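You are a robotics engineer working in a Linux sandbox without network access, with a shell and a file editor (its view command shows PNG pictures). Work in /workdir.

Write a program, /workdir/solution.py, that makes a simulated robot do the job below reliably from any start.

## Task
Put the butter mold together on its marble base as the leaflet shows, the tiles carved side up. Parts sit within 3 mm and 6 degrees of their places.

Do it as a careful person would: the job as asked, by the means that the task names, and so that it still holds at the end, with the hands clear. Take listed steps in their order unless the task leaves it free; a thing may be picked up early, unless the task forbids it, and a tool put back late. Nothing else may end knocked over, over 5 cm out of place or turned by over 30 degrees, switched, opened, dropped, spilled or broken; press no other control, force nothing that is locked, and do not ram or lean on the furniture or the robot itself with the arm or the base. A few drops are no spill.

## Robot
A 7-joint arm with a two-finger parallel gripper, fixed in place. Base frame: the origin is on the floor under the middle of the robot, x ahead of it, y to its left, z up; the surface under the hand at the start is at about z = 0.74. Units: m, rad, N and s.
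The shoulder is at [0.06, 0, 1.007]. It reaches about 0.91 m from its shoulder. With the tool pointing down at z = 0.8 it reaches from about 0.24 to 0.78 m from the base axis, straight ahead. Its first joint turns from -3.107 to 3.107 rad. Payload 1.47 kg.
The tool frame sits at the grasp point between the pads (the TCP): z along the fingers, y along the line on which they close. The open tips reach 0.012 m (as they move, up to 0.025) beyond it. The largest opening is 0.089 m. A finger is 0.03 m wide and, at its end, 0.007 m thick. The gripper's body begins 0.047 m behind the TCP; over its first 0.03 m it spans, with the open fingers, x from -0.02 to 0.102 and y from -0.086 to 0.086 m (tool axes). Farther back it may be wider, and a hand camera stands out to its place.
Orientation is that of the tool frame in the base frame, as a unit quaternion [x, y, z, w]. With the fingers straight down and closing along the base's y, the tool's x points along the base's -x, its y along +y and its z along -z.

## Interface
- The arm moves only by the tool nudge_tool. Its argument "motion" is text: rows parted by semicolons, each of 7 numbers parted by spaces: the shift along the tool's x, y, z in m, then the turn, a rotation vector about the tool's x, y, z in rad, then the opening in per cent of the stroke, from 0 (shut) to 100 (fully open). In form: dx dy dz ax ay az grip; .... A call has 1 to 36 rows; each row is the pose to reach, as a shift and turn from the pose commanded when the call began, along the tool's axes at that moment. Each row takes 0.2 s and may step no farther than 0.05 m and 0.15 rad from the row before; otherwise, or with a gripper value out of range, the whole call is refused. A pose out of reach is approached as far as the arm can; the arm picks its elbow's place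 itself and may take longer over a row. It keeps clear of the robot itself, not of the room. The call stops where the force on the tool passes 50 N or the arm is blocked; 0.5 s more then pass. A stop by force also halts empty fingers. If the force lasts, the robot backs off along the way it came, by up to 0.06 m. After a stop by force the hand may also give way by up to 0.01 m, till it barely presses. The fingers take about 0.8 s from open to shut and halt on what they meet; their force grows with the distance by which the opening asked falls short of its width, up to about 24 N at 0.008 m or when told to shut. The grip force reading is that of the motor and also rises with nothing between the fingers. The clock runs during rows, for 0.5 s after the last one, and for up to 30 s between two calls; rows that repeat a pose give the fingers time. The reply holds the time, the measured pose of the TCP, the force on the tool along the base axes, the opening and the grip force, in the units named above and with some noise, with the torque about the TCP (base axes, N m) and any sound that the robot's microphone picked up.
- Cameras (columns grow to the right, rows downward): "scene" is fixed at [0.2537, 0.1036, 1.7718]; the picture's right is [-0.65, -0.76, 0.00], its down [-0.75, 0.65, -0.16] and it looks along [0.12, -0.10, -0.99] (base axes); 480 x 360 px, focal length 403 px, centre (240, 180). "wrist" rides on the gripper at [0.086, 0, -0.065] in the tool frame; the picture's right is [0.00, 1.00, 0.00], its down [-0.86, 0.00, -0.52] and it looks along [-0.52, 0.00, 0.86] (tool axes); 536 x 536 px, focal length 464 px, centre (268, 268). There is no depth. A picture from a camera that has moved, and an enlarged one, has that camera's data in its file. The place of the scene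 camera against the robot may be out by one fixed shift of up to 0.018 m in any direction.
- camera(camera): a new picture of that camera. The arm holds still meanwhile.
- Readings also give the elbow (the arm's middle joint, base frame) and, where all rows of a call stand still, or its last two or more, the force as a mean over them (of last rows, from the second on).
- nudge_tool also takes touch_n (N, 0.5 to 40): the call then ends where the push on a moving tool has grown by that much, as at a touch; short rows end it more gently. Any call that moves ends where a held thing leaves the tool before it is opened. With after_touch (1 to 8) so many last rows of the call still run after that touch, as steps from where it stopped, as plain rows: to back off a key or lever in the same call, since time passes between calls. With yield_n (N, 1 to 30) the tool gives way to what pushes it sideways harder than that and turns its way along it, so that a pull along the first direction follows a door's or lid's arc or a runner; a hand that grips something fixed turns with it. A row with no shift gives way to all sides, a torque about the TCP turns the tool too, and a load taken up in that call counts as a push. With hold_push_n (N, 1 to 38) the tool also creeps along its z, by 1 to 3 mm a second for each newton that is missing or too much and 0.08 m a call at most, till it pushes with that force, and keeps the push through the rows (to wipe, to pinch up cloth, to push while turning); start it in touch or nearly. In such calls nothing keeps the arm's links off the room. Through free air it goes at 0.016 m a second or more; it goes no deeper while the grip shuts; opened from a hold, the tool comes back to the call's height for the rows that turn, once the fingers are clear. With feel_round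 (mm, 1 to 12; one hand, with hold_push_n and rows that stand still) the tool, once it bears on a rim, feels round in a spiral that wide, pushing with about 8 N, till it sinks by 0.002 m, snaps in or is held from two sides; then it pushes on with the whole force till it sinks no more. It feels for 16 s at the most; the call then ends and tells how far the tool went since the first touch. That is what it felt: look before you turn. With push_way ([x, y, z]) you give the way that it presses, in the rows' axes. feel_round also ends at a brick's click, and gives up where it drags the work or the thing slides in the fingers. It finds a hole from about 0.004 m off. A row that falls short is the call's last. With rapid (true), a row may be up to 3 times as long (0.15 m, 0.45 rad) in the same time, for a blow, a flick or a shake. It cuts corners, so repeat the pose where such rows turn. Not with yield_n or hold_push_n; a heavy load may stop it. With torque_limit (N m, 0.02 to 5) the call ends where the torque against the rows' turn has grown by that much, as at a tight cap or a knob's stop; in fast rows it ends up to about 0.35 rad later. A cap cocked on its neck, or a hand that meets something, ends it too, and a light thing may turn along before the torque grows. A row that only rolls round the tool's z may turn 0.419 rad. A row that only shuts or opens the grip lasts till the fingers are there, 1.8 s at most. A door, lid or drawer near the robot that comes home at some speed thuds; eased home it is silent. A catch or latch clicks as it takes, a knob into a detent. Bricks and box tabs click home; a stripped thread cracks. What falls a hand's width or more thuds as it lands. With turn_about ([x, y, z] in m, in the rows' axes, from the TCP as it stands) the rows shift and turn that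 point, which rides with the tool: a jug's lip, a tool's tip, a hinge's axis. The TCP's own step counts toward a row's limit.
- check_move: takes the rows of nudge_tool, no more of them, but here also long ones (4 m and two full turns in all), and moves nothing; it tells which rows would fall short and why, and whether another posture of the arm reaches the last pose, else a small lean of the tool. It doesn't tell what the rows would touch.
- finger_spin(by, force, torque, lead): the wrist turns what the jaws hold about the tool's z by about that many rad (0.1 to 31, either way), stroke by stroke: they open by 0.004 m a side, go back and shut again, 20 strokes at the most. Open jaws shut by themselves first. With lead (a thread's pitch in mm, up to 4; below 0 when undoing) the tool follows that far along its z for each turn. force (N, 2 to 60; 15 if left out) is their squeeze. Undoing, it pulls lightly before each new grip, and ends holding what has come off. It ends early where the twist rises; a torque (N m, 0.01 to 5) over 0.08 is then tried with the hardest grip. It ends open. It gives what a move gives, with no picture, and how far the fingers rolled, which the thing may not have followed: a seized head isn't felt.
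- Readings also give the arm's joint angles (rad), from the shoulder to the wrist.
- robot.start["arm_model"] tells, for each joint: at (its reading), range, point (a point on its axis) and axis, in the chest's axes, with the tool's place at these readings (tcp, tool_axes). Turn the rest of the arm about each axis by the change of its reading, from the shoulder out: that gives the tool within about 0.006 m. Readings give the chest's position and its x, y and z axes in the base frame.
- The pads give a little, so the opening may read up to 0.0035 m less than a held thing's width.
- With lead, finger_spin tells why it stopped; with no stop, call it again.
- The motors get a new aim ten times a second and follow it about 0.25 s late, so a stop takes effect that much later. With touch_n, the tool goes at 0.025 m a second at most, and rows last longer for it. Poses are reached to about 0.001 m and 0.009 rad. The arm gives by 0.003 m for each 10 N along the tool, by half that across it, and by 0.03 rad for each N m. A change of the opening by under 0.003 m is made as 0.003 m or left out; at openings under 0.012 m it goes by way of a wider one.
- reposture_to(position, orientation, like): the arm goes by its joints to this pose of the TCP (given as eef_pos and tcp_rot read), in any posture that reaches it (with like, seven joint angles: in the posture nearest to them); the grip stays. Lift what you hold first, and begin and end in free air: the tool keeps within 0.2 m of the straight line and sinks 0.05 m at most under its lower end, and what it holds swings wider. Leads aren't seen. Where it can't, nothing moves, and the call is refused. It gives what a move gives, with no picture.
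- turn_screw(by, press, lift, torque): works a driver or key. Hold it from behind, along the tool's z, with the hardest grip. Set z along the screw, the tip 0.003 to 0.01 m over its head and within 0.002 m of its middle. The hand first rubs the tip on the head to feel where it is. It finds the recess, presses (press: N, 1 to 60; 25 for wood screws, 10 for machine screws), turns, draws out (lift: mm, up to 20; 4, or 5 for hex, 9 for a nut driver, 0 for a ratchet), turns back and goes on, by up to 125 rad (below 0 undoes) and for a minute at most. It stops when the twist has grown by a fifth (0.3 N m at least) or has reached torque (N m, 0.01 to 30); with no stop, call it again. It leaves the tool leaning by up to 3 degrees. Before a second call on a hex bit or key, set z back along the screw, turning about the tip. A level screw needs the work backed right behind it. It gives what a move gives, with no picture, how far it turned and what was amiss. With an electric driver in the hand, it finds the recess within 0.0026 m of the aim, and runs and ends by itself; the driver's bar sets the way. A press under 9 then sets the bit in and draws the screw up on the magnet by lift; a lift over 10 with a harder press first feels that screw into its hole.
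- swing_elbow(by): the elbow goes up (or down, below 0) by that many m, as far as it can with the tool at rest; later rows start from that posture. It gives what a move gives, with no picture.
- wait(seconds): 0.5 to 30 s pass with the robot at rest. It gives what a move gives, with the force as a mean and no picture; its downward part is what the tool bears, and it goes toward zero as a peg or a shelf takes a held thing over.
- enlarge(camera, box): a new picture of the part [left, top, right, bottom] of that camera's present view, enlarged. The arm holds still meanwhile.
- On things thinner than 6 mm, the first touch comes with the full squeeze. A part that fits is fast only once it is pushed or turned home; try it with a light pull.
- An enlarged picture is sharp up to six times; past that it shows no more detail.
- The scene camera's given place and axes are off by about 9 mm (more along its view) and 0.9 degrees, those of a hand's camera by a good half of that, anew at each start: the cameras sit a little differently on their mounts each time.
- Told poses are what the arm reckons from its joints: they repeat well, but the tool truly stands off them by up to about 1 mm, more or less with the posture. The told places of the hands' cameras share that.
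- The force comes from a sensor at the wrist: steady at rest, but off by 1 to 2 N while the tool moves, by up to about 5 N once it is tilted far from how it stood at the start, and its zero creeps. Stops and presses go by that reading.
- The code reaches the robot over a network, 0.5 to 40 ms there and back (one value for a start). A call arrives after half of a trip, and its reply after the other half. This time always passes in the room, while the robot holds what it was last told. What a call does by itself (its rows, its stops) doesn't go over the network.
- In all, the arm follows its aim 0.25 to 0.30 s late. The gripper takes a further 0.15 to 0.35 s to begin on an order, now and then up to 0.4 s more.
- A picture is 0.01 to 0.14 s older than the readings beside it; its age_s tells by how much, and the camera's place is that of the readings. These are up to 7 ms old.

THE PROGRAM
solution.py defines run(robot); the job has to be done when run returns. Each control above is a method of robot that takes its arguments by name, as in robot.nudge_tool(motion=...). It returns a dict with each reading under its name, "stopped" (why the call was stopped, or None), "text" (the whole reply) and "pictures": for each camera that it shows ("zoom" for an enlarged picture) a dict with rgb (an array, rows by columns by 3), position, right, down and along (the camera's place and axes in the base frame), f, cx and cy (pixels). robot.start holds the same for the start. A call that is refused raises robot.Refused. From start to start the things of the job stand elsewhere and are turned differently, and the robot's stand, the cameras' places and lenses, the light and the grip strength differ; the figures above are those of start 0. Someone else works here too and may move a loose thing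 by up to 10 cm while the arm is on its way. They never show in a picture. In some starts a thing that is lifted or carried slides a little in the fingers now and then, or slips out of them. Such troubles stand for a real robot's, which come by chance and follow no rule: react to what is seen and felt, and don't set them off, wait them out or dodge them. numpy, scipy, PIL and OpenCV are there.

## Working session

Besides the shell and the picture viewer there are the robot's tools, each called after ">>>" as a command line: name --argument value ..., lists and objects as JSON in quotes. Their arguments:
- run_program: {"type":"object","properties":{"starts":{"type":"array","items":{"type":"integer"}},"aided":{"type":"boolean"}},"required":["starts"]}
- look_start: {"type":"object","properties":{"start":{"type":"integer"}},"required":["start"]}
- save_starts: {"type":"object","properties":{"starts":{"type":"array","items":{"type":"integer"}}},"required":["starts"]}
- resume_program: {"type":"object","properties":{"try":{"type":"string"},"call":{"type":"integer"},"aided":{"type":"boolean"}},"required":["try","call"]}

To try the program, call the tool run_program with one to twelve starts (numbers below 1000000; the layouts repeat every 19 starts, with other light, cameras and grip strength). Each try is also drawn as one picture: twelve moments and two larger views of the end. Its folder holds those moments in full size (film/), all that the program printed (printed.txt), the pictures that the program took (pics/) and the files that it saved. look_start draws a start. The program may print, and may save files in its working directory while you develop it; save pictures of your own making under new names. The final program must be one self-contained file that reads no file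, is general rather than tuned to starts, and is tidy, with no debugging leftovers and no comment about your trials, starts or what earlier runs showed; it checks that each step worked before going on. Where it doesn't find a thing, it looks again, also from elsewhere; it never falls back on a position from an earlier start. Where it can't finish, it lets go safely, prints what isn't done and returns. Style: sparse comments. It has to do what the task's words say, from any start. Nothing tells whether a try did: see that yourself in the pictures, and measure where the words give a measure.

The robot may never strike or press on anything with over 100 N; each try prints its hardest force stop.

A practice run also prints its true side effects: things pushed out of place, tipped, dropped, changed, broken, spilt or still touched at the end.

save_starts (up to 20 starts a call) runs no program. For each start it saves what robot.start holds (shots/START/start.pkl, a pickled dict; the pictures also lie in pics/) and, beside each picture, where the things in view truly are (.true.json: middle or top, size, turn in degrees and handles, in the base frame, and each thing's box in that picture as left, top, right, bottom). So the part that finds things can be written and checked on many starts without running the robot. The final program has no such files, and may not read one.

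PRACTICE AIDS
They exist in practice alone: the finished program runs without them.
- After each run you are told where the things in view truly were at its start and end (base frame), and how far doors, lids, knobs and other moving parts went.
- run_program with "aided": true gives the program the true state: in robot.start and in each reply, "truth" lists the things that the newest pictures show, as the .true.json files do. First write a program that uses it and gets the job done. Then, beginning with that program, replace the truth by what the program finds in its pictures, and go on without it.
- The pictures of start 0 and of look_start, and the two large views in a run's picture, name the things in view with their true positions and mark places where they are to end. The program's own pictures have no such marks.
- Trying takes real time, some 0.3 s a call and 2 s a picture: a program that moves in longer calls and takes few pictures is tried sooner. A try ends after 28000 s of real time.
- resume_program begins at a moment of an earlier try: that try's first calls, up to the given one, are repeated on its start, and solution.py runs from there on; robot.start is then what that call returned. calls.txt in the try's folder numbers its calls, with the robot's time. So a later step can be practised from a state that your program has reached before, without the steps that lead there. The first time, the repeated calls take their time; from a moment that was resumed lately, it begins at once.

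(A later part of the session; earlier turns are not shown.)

>>> run_program --starts '[114,115,116,117,118,119,121,122,123]'

```text
start 114: the program ran to its end; ended at 675 s after 328 calls; force stops 0; side effects: mould presser on the floor; picture: runs/027_start114/film.png
truly, at the start (base frame, m): marble mold base middle [0.471, 0.005, 0.758], turned -94.0 degrees; carved tile middle [0.552, -0.173, 0.748], turned 75.0 degrees; carved tile middle [0.481, 0.208, 0.748], turned 116.0 degrees; carved tile middle [0.63, -0.015, 0.748], turned 13.0 degrees; grooved side middle [0.368, 0.326, 0.764], turned -80.0 degrees; grooved side middle [0.304, 0.261, 0.764], turned 84.0 degrees; end board middle [0.448, -0.19, 0.769], turned -112.0 degrees; end board middle [0.434, -0.227, 0.769], turned -112.0 degrees; thin divider middle [0.419, -0.264, 0.769], turned -112.0 degrees; thin divider middle [0.404, -0.301, 0.769], turned -112.0 degrees; pinned clamp middle [0.359, -0.06, 0.755], turned -175.0 degrees; pinned clamp middle [0.631, -0.238, 0.755], turned -146.0 degrees; triple presser middle [0.305, 0.037, 0.769], turned 95.0 degrees; slotted holder middle [0.412, -0.283, 0.748], turned -112.0 degrees
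truly, at the end (base frame, m): marble mold base middle [0.471, 0.005, 0.758], turned -94.0 degrees; carved tile middle [0.468, -0.042, 0.767], turned 86.0 degrees; carved tile middle [0.474, 0.052, 0.767], turned -94.0 degrees; carved tile middle [0.471, 0.005, 0.767], turned -4.0 degrees; grooved side middle [0.499, 0.003, 0.786], turned -94.0 degrees; grooved side middle [0.444, 0.007, 0.786], turned 87.0 degrees; end board middle [0.467, -0.068, 0.786], turned -93.0 degrees; end board middle [0.476, 0.078, 0.786], turned -93.0 degrees; thin divider middle [0.47, -0.019, 0.786], turned -93.0 degrees; thin divider middle [0.473, 0.029, 0.786], turned -94.0 degrees; pinned clamp middle [0.476, 0.094, 0.807], turned 87.0 degrees; pinned clamp middle [0.466, -0.083, 0.807], turned -94.0 degrees; slotted holder middle [0.412, -0.283, 0.748], turned -112.0 degrees
Not finished, because a triple presser was not found. Still to be placed: 1 x triple presser.

start 115: the program ran to its end; ended at 616 s after 299 calls; force stops 0; side effects: none; picture: runs/027_start115/film.png
truly, at the start (base frame, m): marble mold base middle [0.327, 0.444, 0.758], turned -55.0 degrees; carved tile middle [0.186, 0.396, 0.748], turned -129.0 degrees; carved tile middle [0.169, 0.634, 0.748], turned 51.0 degrees; carved tile middle [0.261, 0.681, 0.748], turned 175.0 degrees; grooved side middle [0.446, 0.536, 0.764], turned -54.0 degrees; grooved side middle [0.046, 0.674, 0.764], turned 63.0 degrees; end board middle [0.49, 0.346, 0.769], turned -41.0 degrees; end board middle [0.52, 0.32, 0.769], turned -41.0 degrees; thin divider middle [0.551, 0.293, 0.769], turned -41.0 degrees; thin divider middle [0.581, 0.267, 0.769], turned -41.0 degrees; pinned clamp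 middle [0.69, 0.339, 0.755], turned 40.0 degrees; pinned clamp middle [0.265, 0.313, 0.755], turned -170.0 degrees; triple presser middle [0.553, 0.087, 0.769], turned -101.0 degrees; slotted holder middle [0.566, 0.28, 0.748], turned -41.0 degrees
truly, at the end (base frame, m): marble mold base middle [0.327, 0.444, 0.758], turned -55.0 degrees; grooved side middle [0.35, 0.46, 0.786], turned -55.0 degrees; grooved side middle [0.305, 0.428, 0.786], turned 125.0 degrees; end board middle [0.285, 0.503, 0.786], turned -55.0 degrees; end board middle [0.369, 0.385, 0.786], turned -55.0 degrees; thin divider middle [0.314, 0.463, 0.786], turned -55.0 degrees; thin divider middle [0.341, 0.425, 0.786], turned -55.0 degrees; pinned clamp middle [0.378, 0.371, 0.807], turned 125.0 degrees; pinned clamp middle [0.276, 0.517, 0.807], turned 125.0 degrees; triple presser middle [0.328, 0.444, 0.804], turned -55.0 degrees; leaflet middle [0.694, 0.561, 0.873], turned -43.0 degrees; slotted holder middle [0.565, 0.281, 0.748], turned -41.0 degrees
truly, parts that move: red mailer right inner wall turns from 90 (shut) to 0 (open) degrees: 0 at the start, 0 to 0 on the way, 0 at the end; red mailer right wall top turns from 90 (shut) to 0 (open) degrees: 0 at the start, 0 to 0 on the way, 0 at the end

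start 116: the program ran to its end; ended at 465 s after 239 calls; force stops 0; side effects: none; picture: runs/027_start116/film.png
truly, at the start (base frame, m): marble mold base middle [0.354, 0.524, 0.758], turned -139.0 degrees; carved tile middle [0.56, 0.407, 0.748], turned -129.0 degrees; carved tile middle [0.128, 0.467, 0.748], turned -35.0 degrees; carved tile middle [0.202, 0.56, 0.748], turned 161.0 degrees; grooved side middle [0.249, 0.342, 0.764], turned 117.0 degrees; grooved side middle [0.159, 0.732, 0.764], turned -87.0 degrees; end board middle [0.493, 0.32, 0.769], turned -38.0 degrees; end board middle [0.525, 0.296, 0.769], turned -38.0 degrees; thin divider middle [0.556, 0.271, 0.769], turned -38.0 degrees; thin divider middle [0.588, 0.247, 0.769], turned -38.0 degrees; pinned clamp middle [0.709, 0.301, 0.755], turned 74.0 degrees; pinned clamp middle [0.638, 0.132, 0.755], turned 69.0 degrees; triple presser middle [0.518, 0.116, 0.769], turned -18.0 degrees; slotted holder middle [0.572, 0.259, 0.748], turned -38.0 degrees
truly, at the end (base frame, m): marble mold base middle [0.354, 0.525, 0.758], turned -139.0 degrees; grooved side middle [0.336, 0.545, 0.786], turned 41.0 degrees; grooved side middle [0.372, 0.504, 0.786], turned -139.0 degrees; end board middle [0.3, 0.477, 0.786], turned 41.0 degrees; end board middle [0.409, 0.572, 0.786], turned 41.0 degrees; thin divider middle [0.337, 0.509, 0.786], turned 41.0 degrees; thin divider middle [0.372, 0.54, 0.786], turned 41.0 degrees; pinned clamp middle [0.421, 0.583, 0.807], turned 41.0 degrees; pinned clamp middle [0.287, 0.466, 0.807], turned 41.0 degrees; triple presser middle [0.355, 0.525, 0.804], turned 41.0 degrees; leaflet middle [0.513, 0.713, 0.873], turned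 -46.0 degrees

start 117: the program ran to its end; ended at 442 s after 225 calls; force stops 0; side effects: none; picture: runs/027_start117/film.png
truly, at the start (base frame, m): marble mold base middle [0.368, 0.403, 0.758], turned -41.0 degrees; carved tile middle [0.464, 0.48, 0.748], turned 73.0 degrees; carved tile middle [0.323, 0.68, 0.748], turned 53.0 degrees; carved tile middle [0.167, 0.385, 0.748], turned -56.0 degrees; grooved side middle [0.197, 0.608, 0.764], turned 70.0 degrees; grooved side middle [0.164, 0.458, 0.764], turned 138.0 degrees; end board middle [0.537, 0.268, 0.769], turned -48.0 degrees; end board middle [0.564, 0.238, 0.769], turned -48.0 degrees; thin divider middle [0.591, 0.209, 0.769], turned -48.0 degrees; thin divider middle [0.617, 0.179, 0.769], turned -48.0 degrees; pinned clamp middle [0.471, 0.077, 0.755], turned -138.0 degrees; pinned clamp middle [0.516, 0.147, 0.755], turned -106.0 degrees; triple presser middle [0.354, 0.239, 0.769], turned 138.0 degrees
truly, at the end (base frame, m): marble mold base middle [0.368, 0.403, 0.758], turned -41.0 degrees; grooved side middle [0.386, 0.424, 0.786], turned -41.0 degrees; grooved side middle [0.35, 0.382, 0.786], turned 139.0 degrees; end board middle [0.313, 0.451, 0.786], turned -41.0 degrees; end board middle [0.423, 0.355, 0.786], turned -41.0 degrees; thin divider middle [0.385, 0.388, 0.786], turned -41.0 degrees; thin divider middle [0.35, 0.419, 0.786], turned -41.0 degrees; pinned clamp middle [0.301, 0.461, 0.807], turned 139.0 degrees; pinned clamp middle [0.435, 0.345, 0.807], turned -41.0 degrees; triple presser middle [0.368, 0.403, 0.804], turned 139.0 degrees; leaflet middle [0.683, 0.521, 0.873], turned -40.0 degrees; slotted holder middle [0.604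, 0.194, 0.748], turned -48.0 degrees
truly, parts that move: red mailer right inner wall turns from 90 (shut) to 0 (open) degrees: 0 at the start, 0 to 0 on the way, 0 at the end; red mailer right wall top turns from 90 (shut) to 0 (open) degrees: 0 at the start, 0 to 0 on the way, 0 at the end

start 118: the program ran to its end; ended at 541 s after 276 calls; force stops 0; side effects: none; picture: runs/027_start118/film.png
truly, at the start (base frame, m): marble mold base middle [0.373, -0.017, 0.758], turned -85.0 degrees; carved tile middle [0.235, 0.102, 0.748], turned -53.0 degrees; carved tile middle [0.267, 0.005, 0.748], turned -91.0 degrees; carved tile middle [0.538, 0.099, 0.748], turned 107.0 degrees; grooved side middle [0.548, 0.335, 0.764], turned 37.0 degrees; grooved side middle [0.33, 0.24, 0.764], turned -175.0 degrees; end board middle [0.45, -0.18, 0.769], turned -90.0 degrees; end board middle [0.45, -0.22, 0.769], turned -90.0 degrees; thin divider middle [0.45, -0.26, 0.769], turned -90.0 degrees; thin divider middle [0.45, -0.3, 0.769], turned -90.0 degrees; pinned clamp middle [0.548, -0.082, 0.755], turned 9.0 degrees; pinned clamp middle [0.549, -0.392, 0.755], turned -162.0 degrees; triple presser middle [0.323, -0.289, 0.769], turned 139.0 degrees; slotted holder middle [0.45, -0.28, 0.748], turned -90.0 degrees
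truly, at the end (base frame, m): marble mold base middle [0.373, -0.017, 0.758], turned -85.0 degrees; grooved side middle [0.401, -0.015, 0.786], turned -85.0 degrees; grooved side middle [0.346, -0.019, 0.786], turned 95.0 degrees; end board middle [0.367, 0.055, 0.786], turned -85.0 degrees; end board middle [0.379, -0.089, 0.786], turned -85.0 degrees; thin divider middle [0.371, 0.007, 0.786], turned -85.0 degrees; thin divider middle [0.375, -0.04, 0.786], turned -85.0 degrees; pinned clamp middle [0.365, 0.072, 0.807], turned -85.0 degrees; pinned clamp middle [0.381, -0.105, 0.807], turned 95.0 degrees; triple presser middle [0.374, -0.017, 0.804], turned 95.0 degrees; leaflet middle [0.745, -0.072, 0.873], turned -98.0 degrees; slotted holder middle [0.45, -0.281, 0.748], turned -90.0 degrees
truly, parts that move: red mailer right inner wall turns from 90 (shut) to 0 (open) degrees: 0 at the start, 0 to 0 on the way, 0 at the end; red mailer right wall top turns from 90 (shut) to 0 (open) degrees: 0 at the start, 0 to 0 on the way, 0 at the end

start 119: the program ran to its end; ended at 510 s after 249 calls; force stops 0; side effects: none; picture: runs/027_start119/film.png
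truly, at the start (base frame, m): marble mold base middle [0.501, 0.106, 0.758], turned -19.0 degrees; carved tile middle [0.312, 0.193, 0.748], turned 3.0 degrees; carved tile middle [0.664, 0.286, 0.748], turned 33.0 degrees; carved tile middle [0.543, 0.282, 0.748], turned 150.0 degrees; grooved side middle [0.467, 0.399, 0.764], turned -74.0 degrees; grooved side middle [0.351, 0.397, 0.764], turned -88.0 degrees; end board middle [0.513, -0.058, 0.769], turned -88.0 degrees; end board middle [0.514, -0.098, 0.769], turned -88.0 degrees; thin divider middle [0.516, -0.138, 0.769], turned -88.0 degrees; thin divider middle [0.517, -0.178, 0.769], turned -88.0 degrees; pinned clamp middle [0.619, -0.154, 0.755], turned -121.0 degrees; pinned clamp middle [0.44, -0.069, 0.755], turned -6.0 degrees; triple presser middle [0.33, -0.047, 0.769], turned -177.0 degrees; slotted holder middle [0.517, -0.158, 0.748], turned -88.0 degrees; leaflet middle [0.784, 0.014, 0.873], turned -90.0 degrees
truly, at the end (base frame, m): marble mold base middle [0.501, 0.106, 0.758], turned -19.0 degrees; grooved side middle [0.51, 0.132, 0.786], turned -19.0 degrees; grooved side middle [0.492, 0.08, 0.786], turned 161.0 degrees; end board middle [0.433, 0.13, 0.786], turned -19.0 degrees; end board middle [0.57, 0.083, 0.786], turned 161.0 degrees; thin divider middle [0.523, 0.099, 0.786], turned 161.0 degrees; thin divider middle [0.479, 0.114, 0.786], turned 161.0 degrees; pinned clamp middle [0.585, 0.077, 0.807], turned -19.0 degrees; pinned clamp middle [0.417, 0.135, 0.807], turned -19.0 degrees; triple presser middle [0.501, 0.106, 0.804], turned 161.0 degrees; leaflet middle [0.784, 0.014, 0.873], turned -90.0 degrees; slotted holder middle [0.517, -0.157, 0.748], turned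 -88.0 degrees
truly, parts that move: red mailer right inner wall turns from 90 (shut) to 0 (open) degrees: 0 at the start, 0 to 0 on the way, 0 at the end; red mailer right wall top turns from 90 (shut) to 0 (open) degrees: 0 at the start, 0 to 0 on the way, 0 at the end

start 121: the program ran to its end; ended at 470 s after 247 calls; force stops 0; side effects: none; picture: runs/027_start121/film.png
truly, at the start (base frame, m): marble mold base middle [0.488, 0.079, 0.758], turned 149.0 degrees; carved tile middle [0.48, 0.233, 0.748], turned 100.0 degrees; carved tile middle [0.573, 0.341, 0.748], turned 67.0 degrees; carved tile middle [0.644, 0.339, 0.748], turned -18.0 degrees; grooved side middle [0.365, 0.387, 0.764], turned -77.0 degrees; grooved side middle [0.292, 0.095, 0.764], turned -99.0 degrees; end board middle [0.593, -0.162, 0.769], turned -101.0 degrees; end board middle [0.585, -0.202, 0.769], turned -101.0 degrees; thin divider middle [0.577, -0.241, 0.769], turned -101.0 degrees; thin divider middle [0.569, -0.28, 0.769], turned -101.0 degrees; pinned clamp middle [0.33, -0.132, 0.755], turned 94.0 degrees; pinned clamp middle [0.38, -0.28, 0.755], turned 149.0 degrees; triple presser middle [0.458, -0.265, 0.769], turned 104.0 degrees; slotted holder middle [0.573, -0.26, 0.748], turned -101.0 degrees; leaflet middle [0.77, -0.013, 0.873], turned -85.0 degrees
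truly, at the end (base frame, m): marble mold base middle [0.488, 0.079, 0.758], turned 149.0 degrees; grooved side middle [0.502, 0.103, 0.786], turned -31.0 degrees; grooved side middle [0.474, 0.055, 0.786], turned 149.0 degrees; end board middle [0.551, 0.042, 0.786], turned -31.0 degrees; end board middle [0.426, 0.116, 0.786], turned -31.0 degrees; thin divider middle [0.509, 0.067, 0.786], turned -31.0 degrees; thin divider middle [0.469, 0.091, 0.786], turned -31.0 degrees; pinned clamp middle [0.412, 0.124, 0.807], turned 149.0 degrees; pinned clamp middle [0.565, 0.034, 0.807], turned -31.0 degrees; triple presser middle [0.489, 0.078, 0.804], turned 149.0 degrees; leaflet middle [0.77, -0.013, 0.873], turned -85.0 degrees
truly, parts that move: red mailer right inner wall turns from 90 (shut) to 0 (open) degrees: 0 at the start, 0 to 0 on the way, 0 at the end; red mailer right lid wing turns from 90 (shut) to 0 (open) degrees: 0 at the start, 0 to 0 on the way, 0 at the end; red mailer right back ear turns from 90 (shut) to 0 (open) degrees: 0 at the start, 0 to 0 on the way, 0 at the end; red mailer right wall top turns from 90 (shut) to 0 (open) degrees: 0 at the start, 0 to 0 on the way, 0 at the end

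start 122: the program ran to its end; ended at 566 s after 264 calls; force stops 0; side effects: none; picture: runs/027_start122/film.png
truly, at the start (base frame, m): marble mold base middle [0.47, -0.01, 0.758], turned -90.0 degrees; carved tile middle [0.576, 0.284, 0.748], turned -2.0 degrees; carved tile middle [0.583, 0.035, 0.748], turned -126.0 degrees; carved tile middle [0.596, -0.055, 0.748], turned -9.0 degrees; grooved side middle [0.431, 0.296, 0.764], turned 78.0 degrees; grooved side middle [0.338, 0.232, 0.764], turned -100.0 degrees; end board middle [0.484, -0.201, 0.769], turned -90.0 degrees; end board middle [0.484, -0.241, 0.769], turned -90.0 degrees; thin divider middle [0.484, -0.281, 0.769], turned -90.0 degrees; thin divider middle [0.485, -0.321, 0.769], turned -90.0 degrees; pinned clamp middle [0.331, -0.213, 0.755], turned 161.0 degrees; pinned clamp middle [0.598, -0.209, 0.755], turned -67.0 degrees; triple presser middle [0.337, -0.046, 0.769], turned 126.0 degrees; slotted holder middle [0.484, -0.301, 0.748], turned -90.0 degrees
truly, at the end (base frame, m): marble mold base middle [0.47, -0.01, 0.758], turned -90.0 degrees; grooved side middle [0.497, -0.01, 0.786], turned -90.0 degrees; grooved side middle [0.442, -0.01, 0.786], turned 90.0 degrees; end board middle [0.47, 0.063, 0.786], turned -90.0 degrees; end board middle [0.47, -0.082, 0.786], turned -90.0 degrees; thin divider middle [0.47, 0.013, 0.786], turned -90.0 degrees; thin divider middle [0.47, -0.034, 0.786], turned -90.0 degrees; pinned clamp middle [0.47, 0.08, 0.807], turned 90.0 degrees; pinned clamp middle [0.47, -0.099, 0.807], turned -90.0 degrees; triple presser middle [0.47, -0.01, 0.804], turned 90.0 degrees; leaflet middle [0.752, 0.051, 0.873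], turned -87.0 degrees; slotted holder middle [0.484, -0.301, 0.748], turned -90.0 degrees

start 123: the program ran to its end; ended at 475 s after 239 calls; force stops 0; side effects: none; picture: runs/027_start123/film.png
truly, at the start (base frame, m): marble mold base middle [0.478, 0.03, 0.758], turned -80.0 degrees; carved tile middle [0.228, 0.197, 0.748], turned 142.0 degrees; carved tile middle [0.541, 0.251, 0.748], turned 144.0 degrees; carved tile middle [0.327, 0.101, 0.748], turned -175.0 degrees; grooved side middle [0.375, 0.338, 0.764], turned 114.0 degrees; grooved side middle [0.284, 0.257, 0.764], turned 92.0 degrees; end board middle [0.488, -0.151, 0.769], turned -95.0 degrees; end board middle [0.485, -0.191, 0.769], turned -95.0 degrees; thin divider middle [0.481, -0.231, 0.769], turned -95.0 degrees; thin divider middle [0.477, -0.271, 0.769], turned -95.0 degrees; pinned clamp middle [0.55, -0.307, 0.755], turned -177.0 degrees; pinned clamp middle [0.268, -0.06, 0.755], turned -110.0 degrees; triple presser middle [0.361, -0.256, 0.769], turned 78.0 degrees; slotted holder middle [0.479, -0.251, 0.748], turned -95.0 degrees
truly, at the end (base frame, m): marble mold base middle [0.478, 0.03, 0.758], turned -80.0 degrees; grooved side middle [0.505, 0.035, 0.786], turned -80.0 degrees; grooved side middle [0.451, 0.025, 0.786], turned 100.0 degrees; end board middle [0.491, -0.041, 0.786], turned -80.0 degrees; end board middle [0.466, 0.101, 0.786], turned -80.0 degrees; thin divider middle [0.482, 0.007, 0.786], turned -80.0 degrees; thin divider middle [0.474, 0.053, 0.786], turned -80.0 degrees; pinned clamp middle [0.493, -0.058, 0.807], turned 100.0 degrees; pinned clamp middle [0.463, 0.118, 0.807], turned -80.0 degrees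; triple presser middle [0.479, 0.029, 0.804], turned 100.0 degrees; leaflet middle [0.726, 0.122, 0.873], turned -83.0 degrees; slotted holder middle [0.479, -0.25, 0.748], turned -95.0 degrees
```

```bash
cd /workdir && N=30 python3 sm.py 027 114; ls runs/027_start114; cat runs/027_start114/notes.txt | tail -60; wc -l src/*.py
```

```text
== 027_start114 takes 14 felt end elbow 12 seen 0.66 pinch 0.72 seat 0.73 multi 1 mold 0.64 wall 1055 MB415 Not finished, because a triple presser was not found. Still to be placed: 1 x triple presser.
    tile[23] stopped: stopped in row 14: the held thing left the tool; the commanded pose is now the measured one [0. 0.2 0.3] 30.0
    [27] found tile [473.8 48.5 768.3] up [ 0. -0.1 1. ] 0.91
    tile[35] hold 0.23 0.25 wide [ 0.2 -0. -1.8 0.9 68.4 0.8] 0.84 0.95
    tile[35] SLID
    clamp[74] seen [-0.7 -0.3 0. -0.3 0.5 -4.6] 0.66
    clamp[77] REFUSED it found no way there; nothing moved
    [78] found clamp [359.3 -59.1 754.7] up [-0. -0. 1.] 0.99
    presser[90] stopped: stopped in row 6: the held thing left the tool; the commanded pose is now the measured one [-0.3 0.7 0. ] 0.0
    presser[94] hunt presser 1 [0.3 0. 0.9]
    presser[106] hunt presser 2 [0.3 0. 0.9]
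    presser[111] hunt presser 3 [0.3 0. 0.9]
calls.txt
film
film.png
log.pkl
notes.txt
pics
printed.txt
solution.py
start.pkl
[58] end [ 433.9 -226.5  768. ] seat 1 cost 0.0 lean -0 > 0 +z +z w9 t 290.3
[59]   seen [ 0.3 -0.   0.3  0.9  0.   0.3] 0.91
[60]   pinch 8.8 [ 0.2 -0.3  0.4 -1.1  3.9 -1.2] 0.86 118
[61]   steer [  0.3  -1.4 -36.2] [ 0.1  0.2 -0.1]
[62]   steer [ 0.5 -0.5 -0.1] [ 0.1  0.1 -0.1]
[62]   down 46.9 [-0.3  0.1 -0.5]
[62]   felt 0 [ -0.5  -0.3 -36.7] [-0.1 -0.2 -0.2] 
[62]   down 0.5 [-0.2  0.3  1.1]
[63]   seated 0.97 0.88 1 free [ 1.6 -0.1 -2.1  2.9 12.3  1.2]  0.81
[63] divider [ 419.3 -263.8  767.8] seat 0 cost 0.0 lean 0 > 0 +z +z w5 t 318.0
[64]   seen [ 0.4 -0.2  0.4 -0.9 -2.4  0.8] 0.99
[65]   pinch 4.8 [-0.2 -0.3  0.4  1.5 -8.6  0.4] 0.89 92
[66]   steer [  1.1  -0.7 -35.4] [-0.1 -0.1 -0.2]
[67]   steer [-0.5  0.2 -0.3] [ 0.   0.2 -0.3]
[67]   down 0.2 [-0.3  0.4  0.2]
[68]   seated 1.0 0.88 1 free [  1.1   0.2  -2.2  -2.2 -12.5  -2.9]  1.0
[68] divider [ 404.4 -301.2  767.9] seat 1 cost 0.0 lean -0 > 0 +z +z w5 t 344.8
[69]   seen [ 0.4 -0.5 -0.  -7.6  0.3 -0.1] 0.97
[70]   pinch 4.8 [ 0.2 -0.3  0.7  2.1 -8.8 -0.5] 0.89 74
[71]   steer [ -0.1  -0.4 -35.6] [ 0.   0.3 -0. ]
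[72]   steer [0.2 0.1 0. ] [0.  0.3 0. ]
[72]   down -0.0 [-0.5  0.4  0.5]
[73]   seated 1.0 0.88 1 free [  2.2  -0.2  -2.9   3.7 -24.6  -5.5]  1.0
[73] clamp [359.3 -59.1 754.3] seat 1 cost 0.3 lean 0 > -0 +z +z w12 t 368.2
[74]   seen [-0.7 -0.3  0.  -0.3  0.5 -4.6] 0.66
[74]   hunt clamp 0 [ 0.4 -0.1  0.8]
[77]   REFUSED it found no way there; nothing moved
[77]   elbow [-1.4 -1.   0.5  2.7  0.6  1.4  1.3] [-1.4 -1.   0.5  2.6  0.5  1.5  1.3]
[78]   found clamp [359.3 -59.1 754.7] up [-0. -0.  1.] 0.99
[78] clamp [359.3 -59.1 754.7] seat 1 cost 0.3 lean -0 > -0 +z +z w12 t 393.6
[79]   seen [ 0.1 -0.3 -0.3 -0.2  0.  -2.9] 0.71
[80]   pinch 12.0 [-0.3 -0.3  0.2 -1.1  1.1 -1.9] 0.8 85
[80]   elbow [-0.7 -0.1  0.9  2.3  0.1  0.9  0.2] [ 0.2 -0.1  0.   2.3  0.   1.   0.3]
[81]   steer [  0.2   0.3 -36.4] [-0.3  0.2 -0.3]
[82]   steer [ 0.3 -0.3 -0.6] [ 0.2 -0.  -0.3]
[82]   down 0.8 [-0.3  0.2  0.5]
[83]   seated 0.94 0.86 1 free [ 0.  -0.   0.4  5.1  0.1  1.8]  0.94
[83] clamp [ 631.3 -237.4  754.3] seat 0 cost 0.3 lean -0 > 0 +z +z w12 t 445.3
[84]   seen [ 1.3  0.1 -0.1  0.3  0.5  2.2] 0.94
[85]   pinch 12.0 [ 0.3 -0.2  0.2  0.5  3.3 -1. ] 0.91 86
[86]   steer [  0.3  -1.3 -35.9] [-0.2 -0.2  0.2]
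[87]   steer [ 0.4 -0.5  0.3] [-0.1 -0.2  0.2]
[87]   down -0.0 [-0.5  0.5  0.3]
[88]   seated 0.93 0.82 1 free [-0.2  0.  -0.  14.4 -6.1 -0.4]  0.95
[88] presser [304.7  38.5 768.8] seat 0 cost 0.5 lean 0 > -0 +z +z w22 t 467.8
[89]   seen [-0.6 -0.7  0.2 -0.3  1.9 -2. ] 0.98
[90]   pinch 22.0 [-0.1 -0.4  0.1 -2.9 -1.7 -0.9] 0.91 224
[90]   stopped: stopped in row 6: the held thing left the tool; the commanded pose is now the measured one [-0.3  0.7  0. ] 0.0
[90]   SLIPPED [305.5  37.3 854.7]
[90]   hunt presser 0 [0.3 0.  0.9]
[93]   elbow [-0.4 -0.6  0.7  2.4  0.   1.5  2.3] [ 0.4 -0.4 -0.   2.3 -0.2  1.7  2.6]
[94]   hunt presser 1 [0.3 0.  0.9]
[96]   elbow [ 0.7 -1.4 -0.5  2.8 -1.1  1.1  0.8] [-0.2 -1.1 -0.   2.7 -0.   0.7  0. ]
[103]   elbow [ 1.2 -0.7 -0.5  2.4 -0.5  1.4 -1.4] [ 0.5 -0.6 -0.   2.3 -0.1  1.4 -1.8]
[106]   hunt presser 2 [0.3 0.  0.9]
[107]   elbow [-0.1 -0.5  0.5  2.5 -0.1  1.3  2.3] [ 0.5 -0.5  0.   2.5 -0.3  1.5  2.5]
[108]   elbow [ 0.6 -0.6 -0.7  2.6 -0.3  1.1  1.1] [-0.2 -0.5  0.   2.5  0.1  1.2  0.7]
[111]   hunt presser 3 [0.3 0.  0.9]
[121]   elbow [ 0.5  0.  -0.5  1.8  0.   1.3 -0. ] [ 0.1  0.  -0.1  1.6  0.   1.4 -0. ]
[123] wall 1055 {'cam': 100, 'move': 603, 'n': 192, 'sim': 675} MB 415
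   175 src/10_geom.py
   180 src/20_parts.py
   241 src/30_vision.py
   326 src/35_find.py
   159 src/40_arm.py
   217 src/45_plan.py
   386 src/50_bench.py
   275 src/60_job.py
    38 src/expbase.py
  1997 total
```

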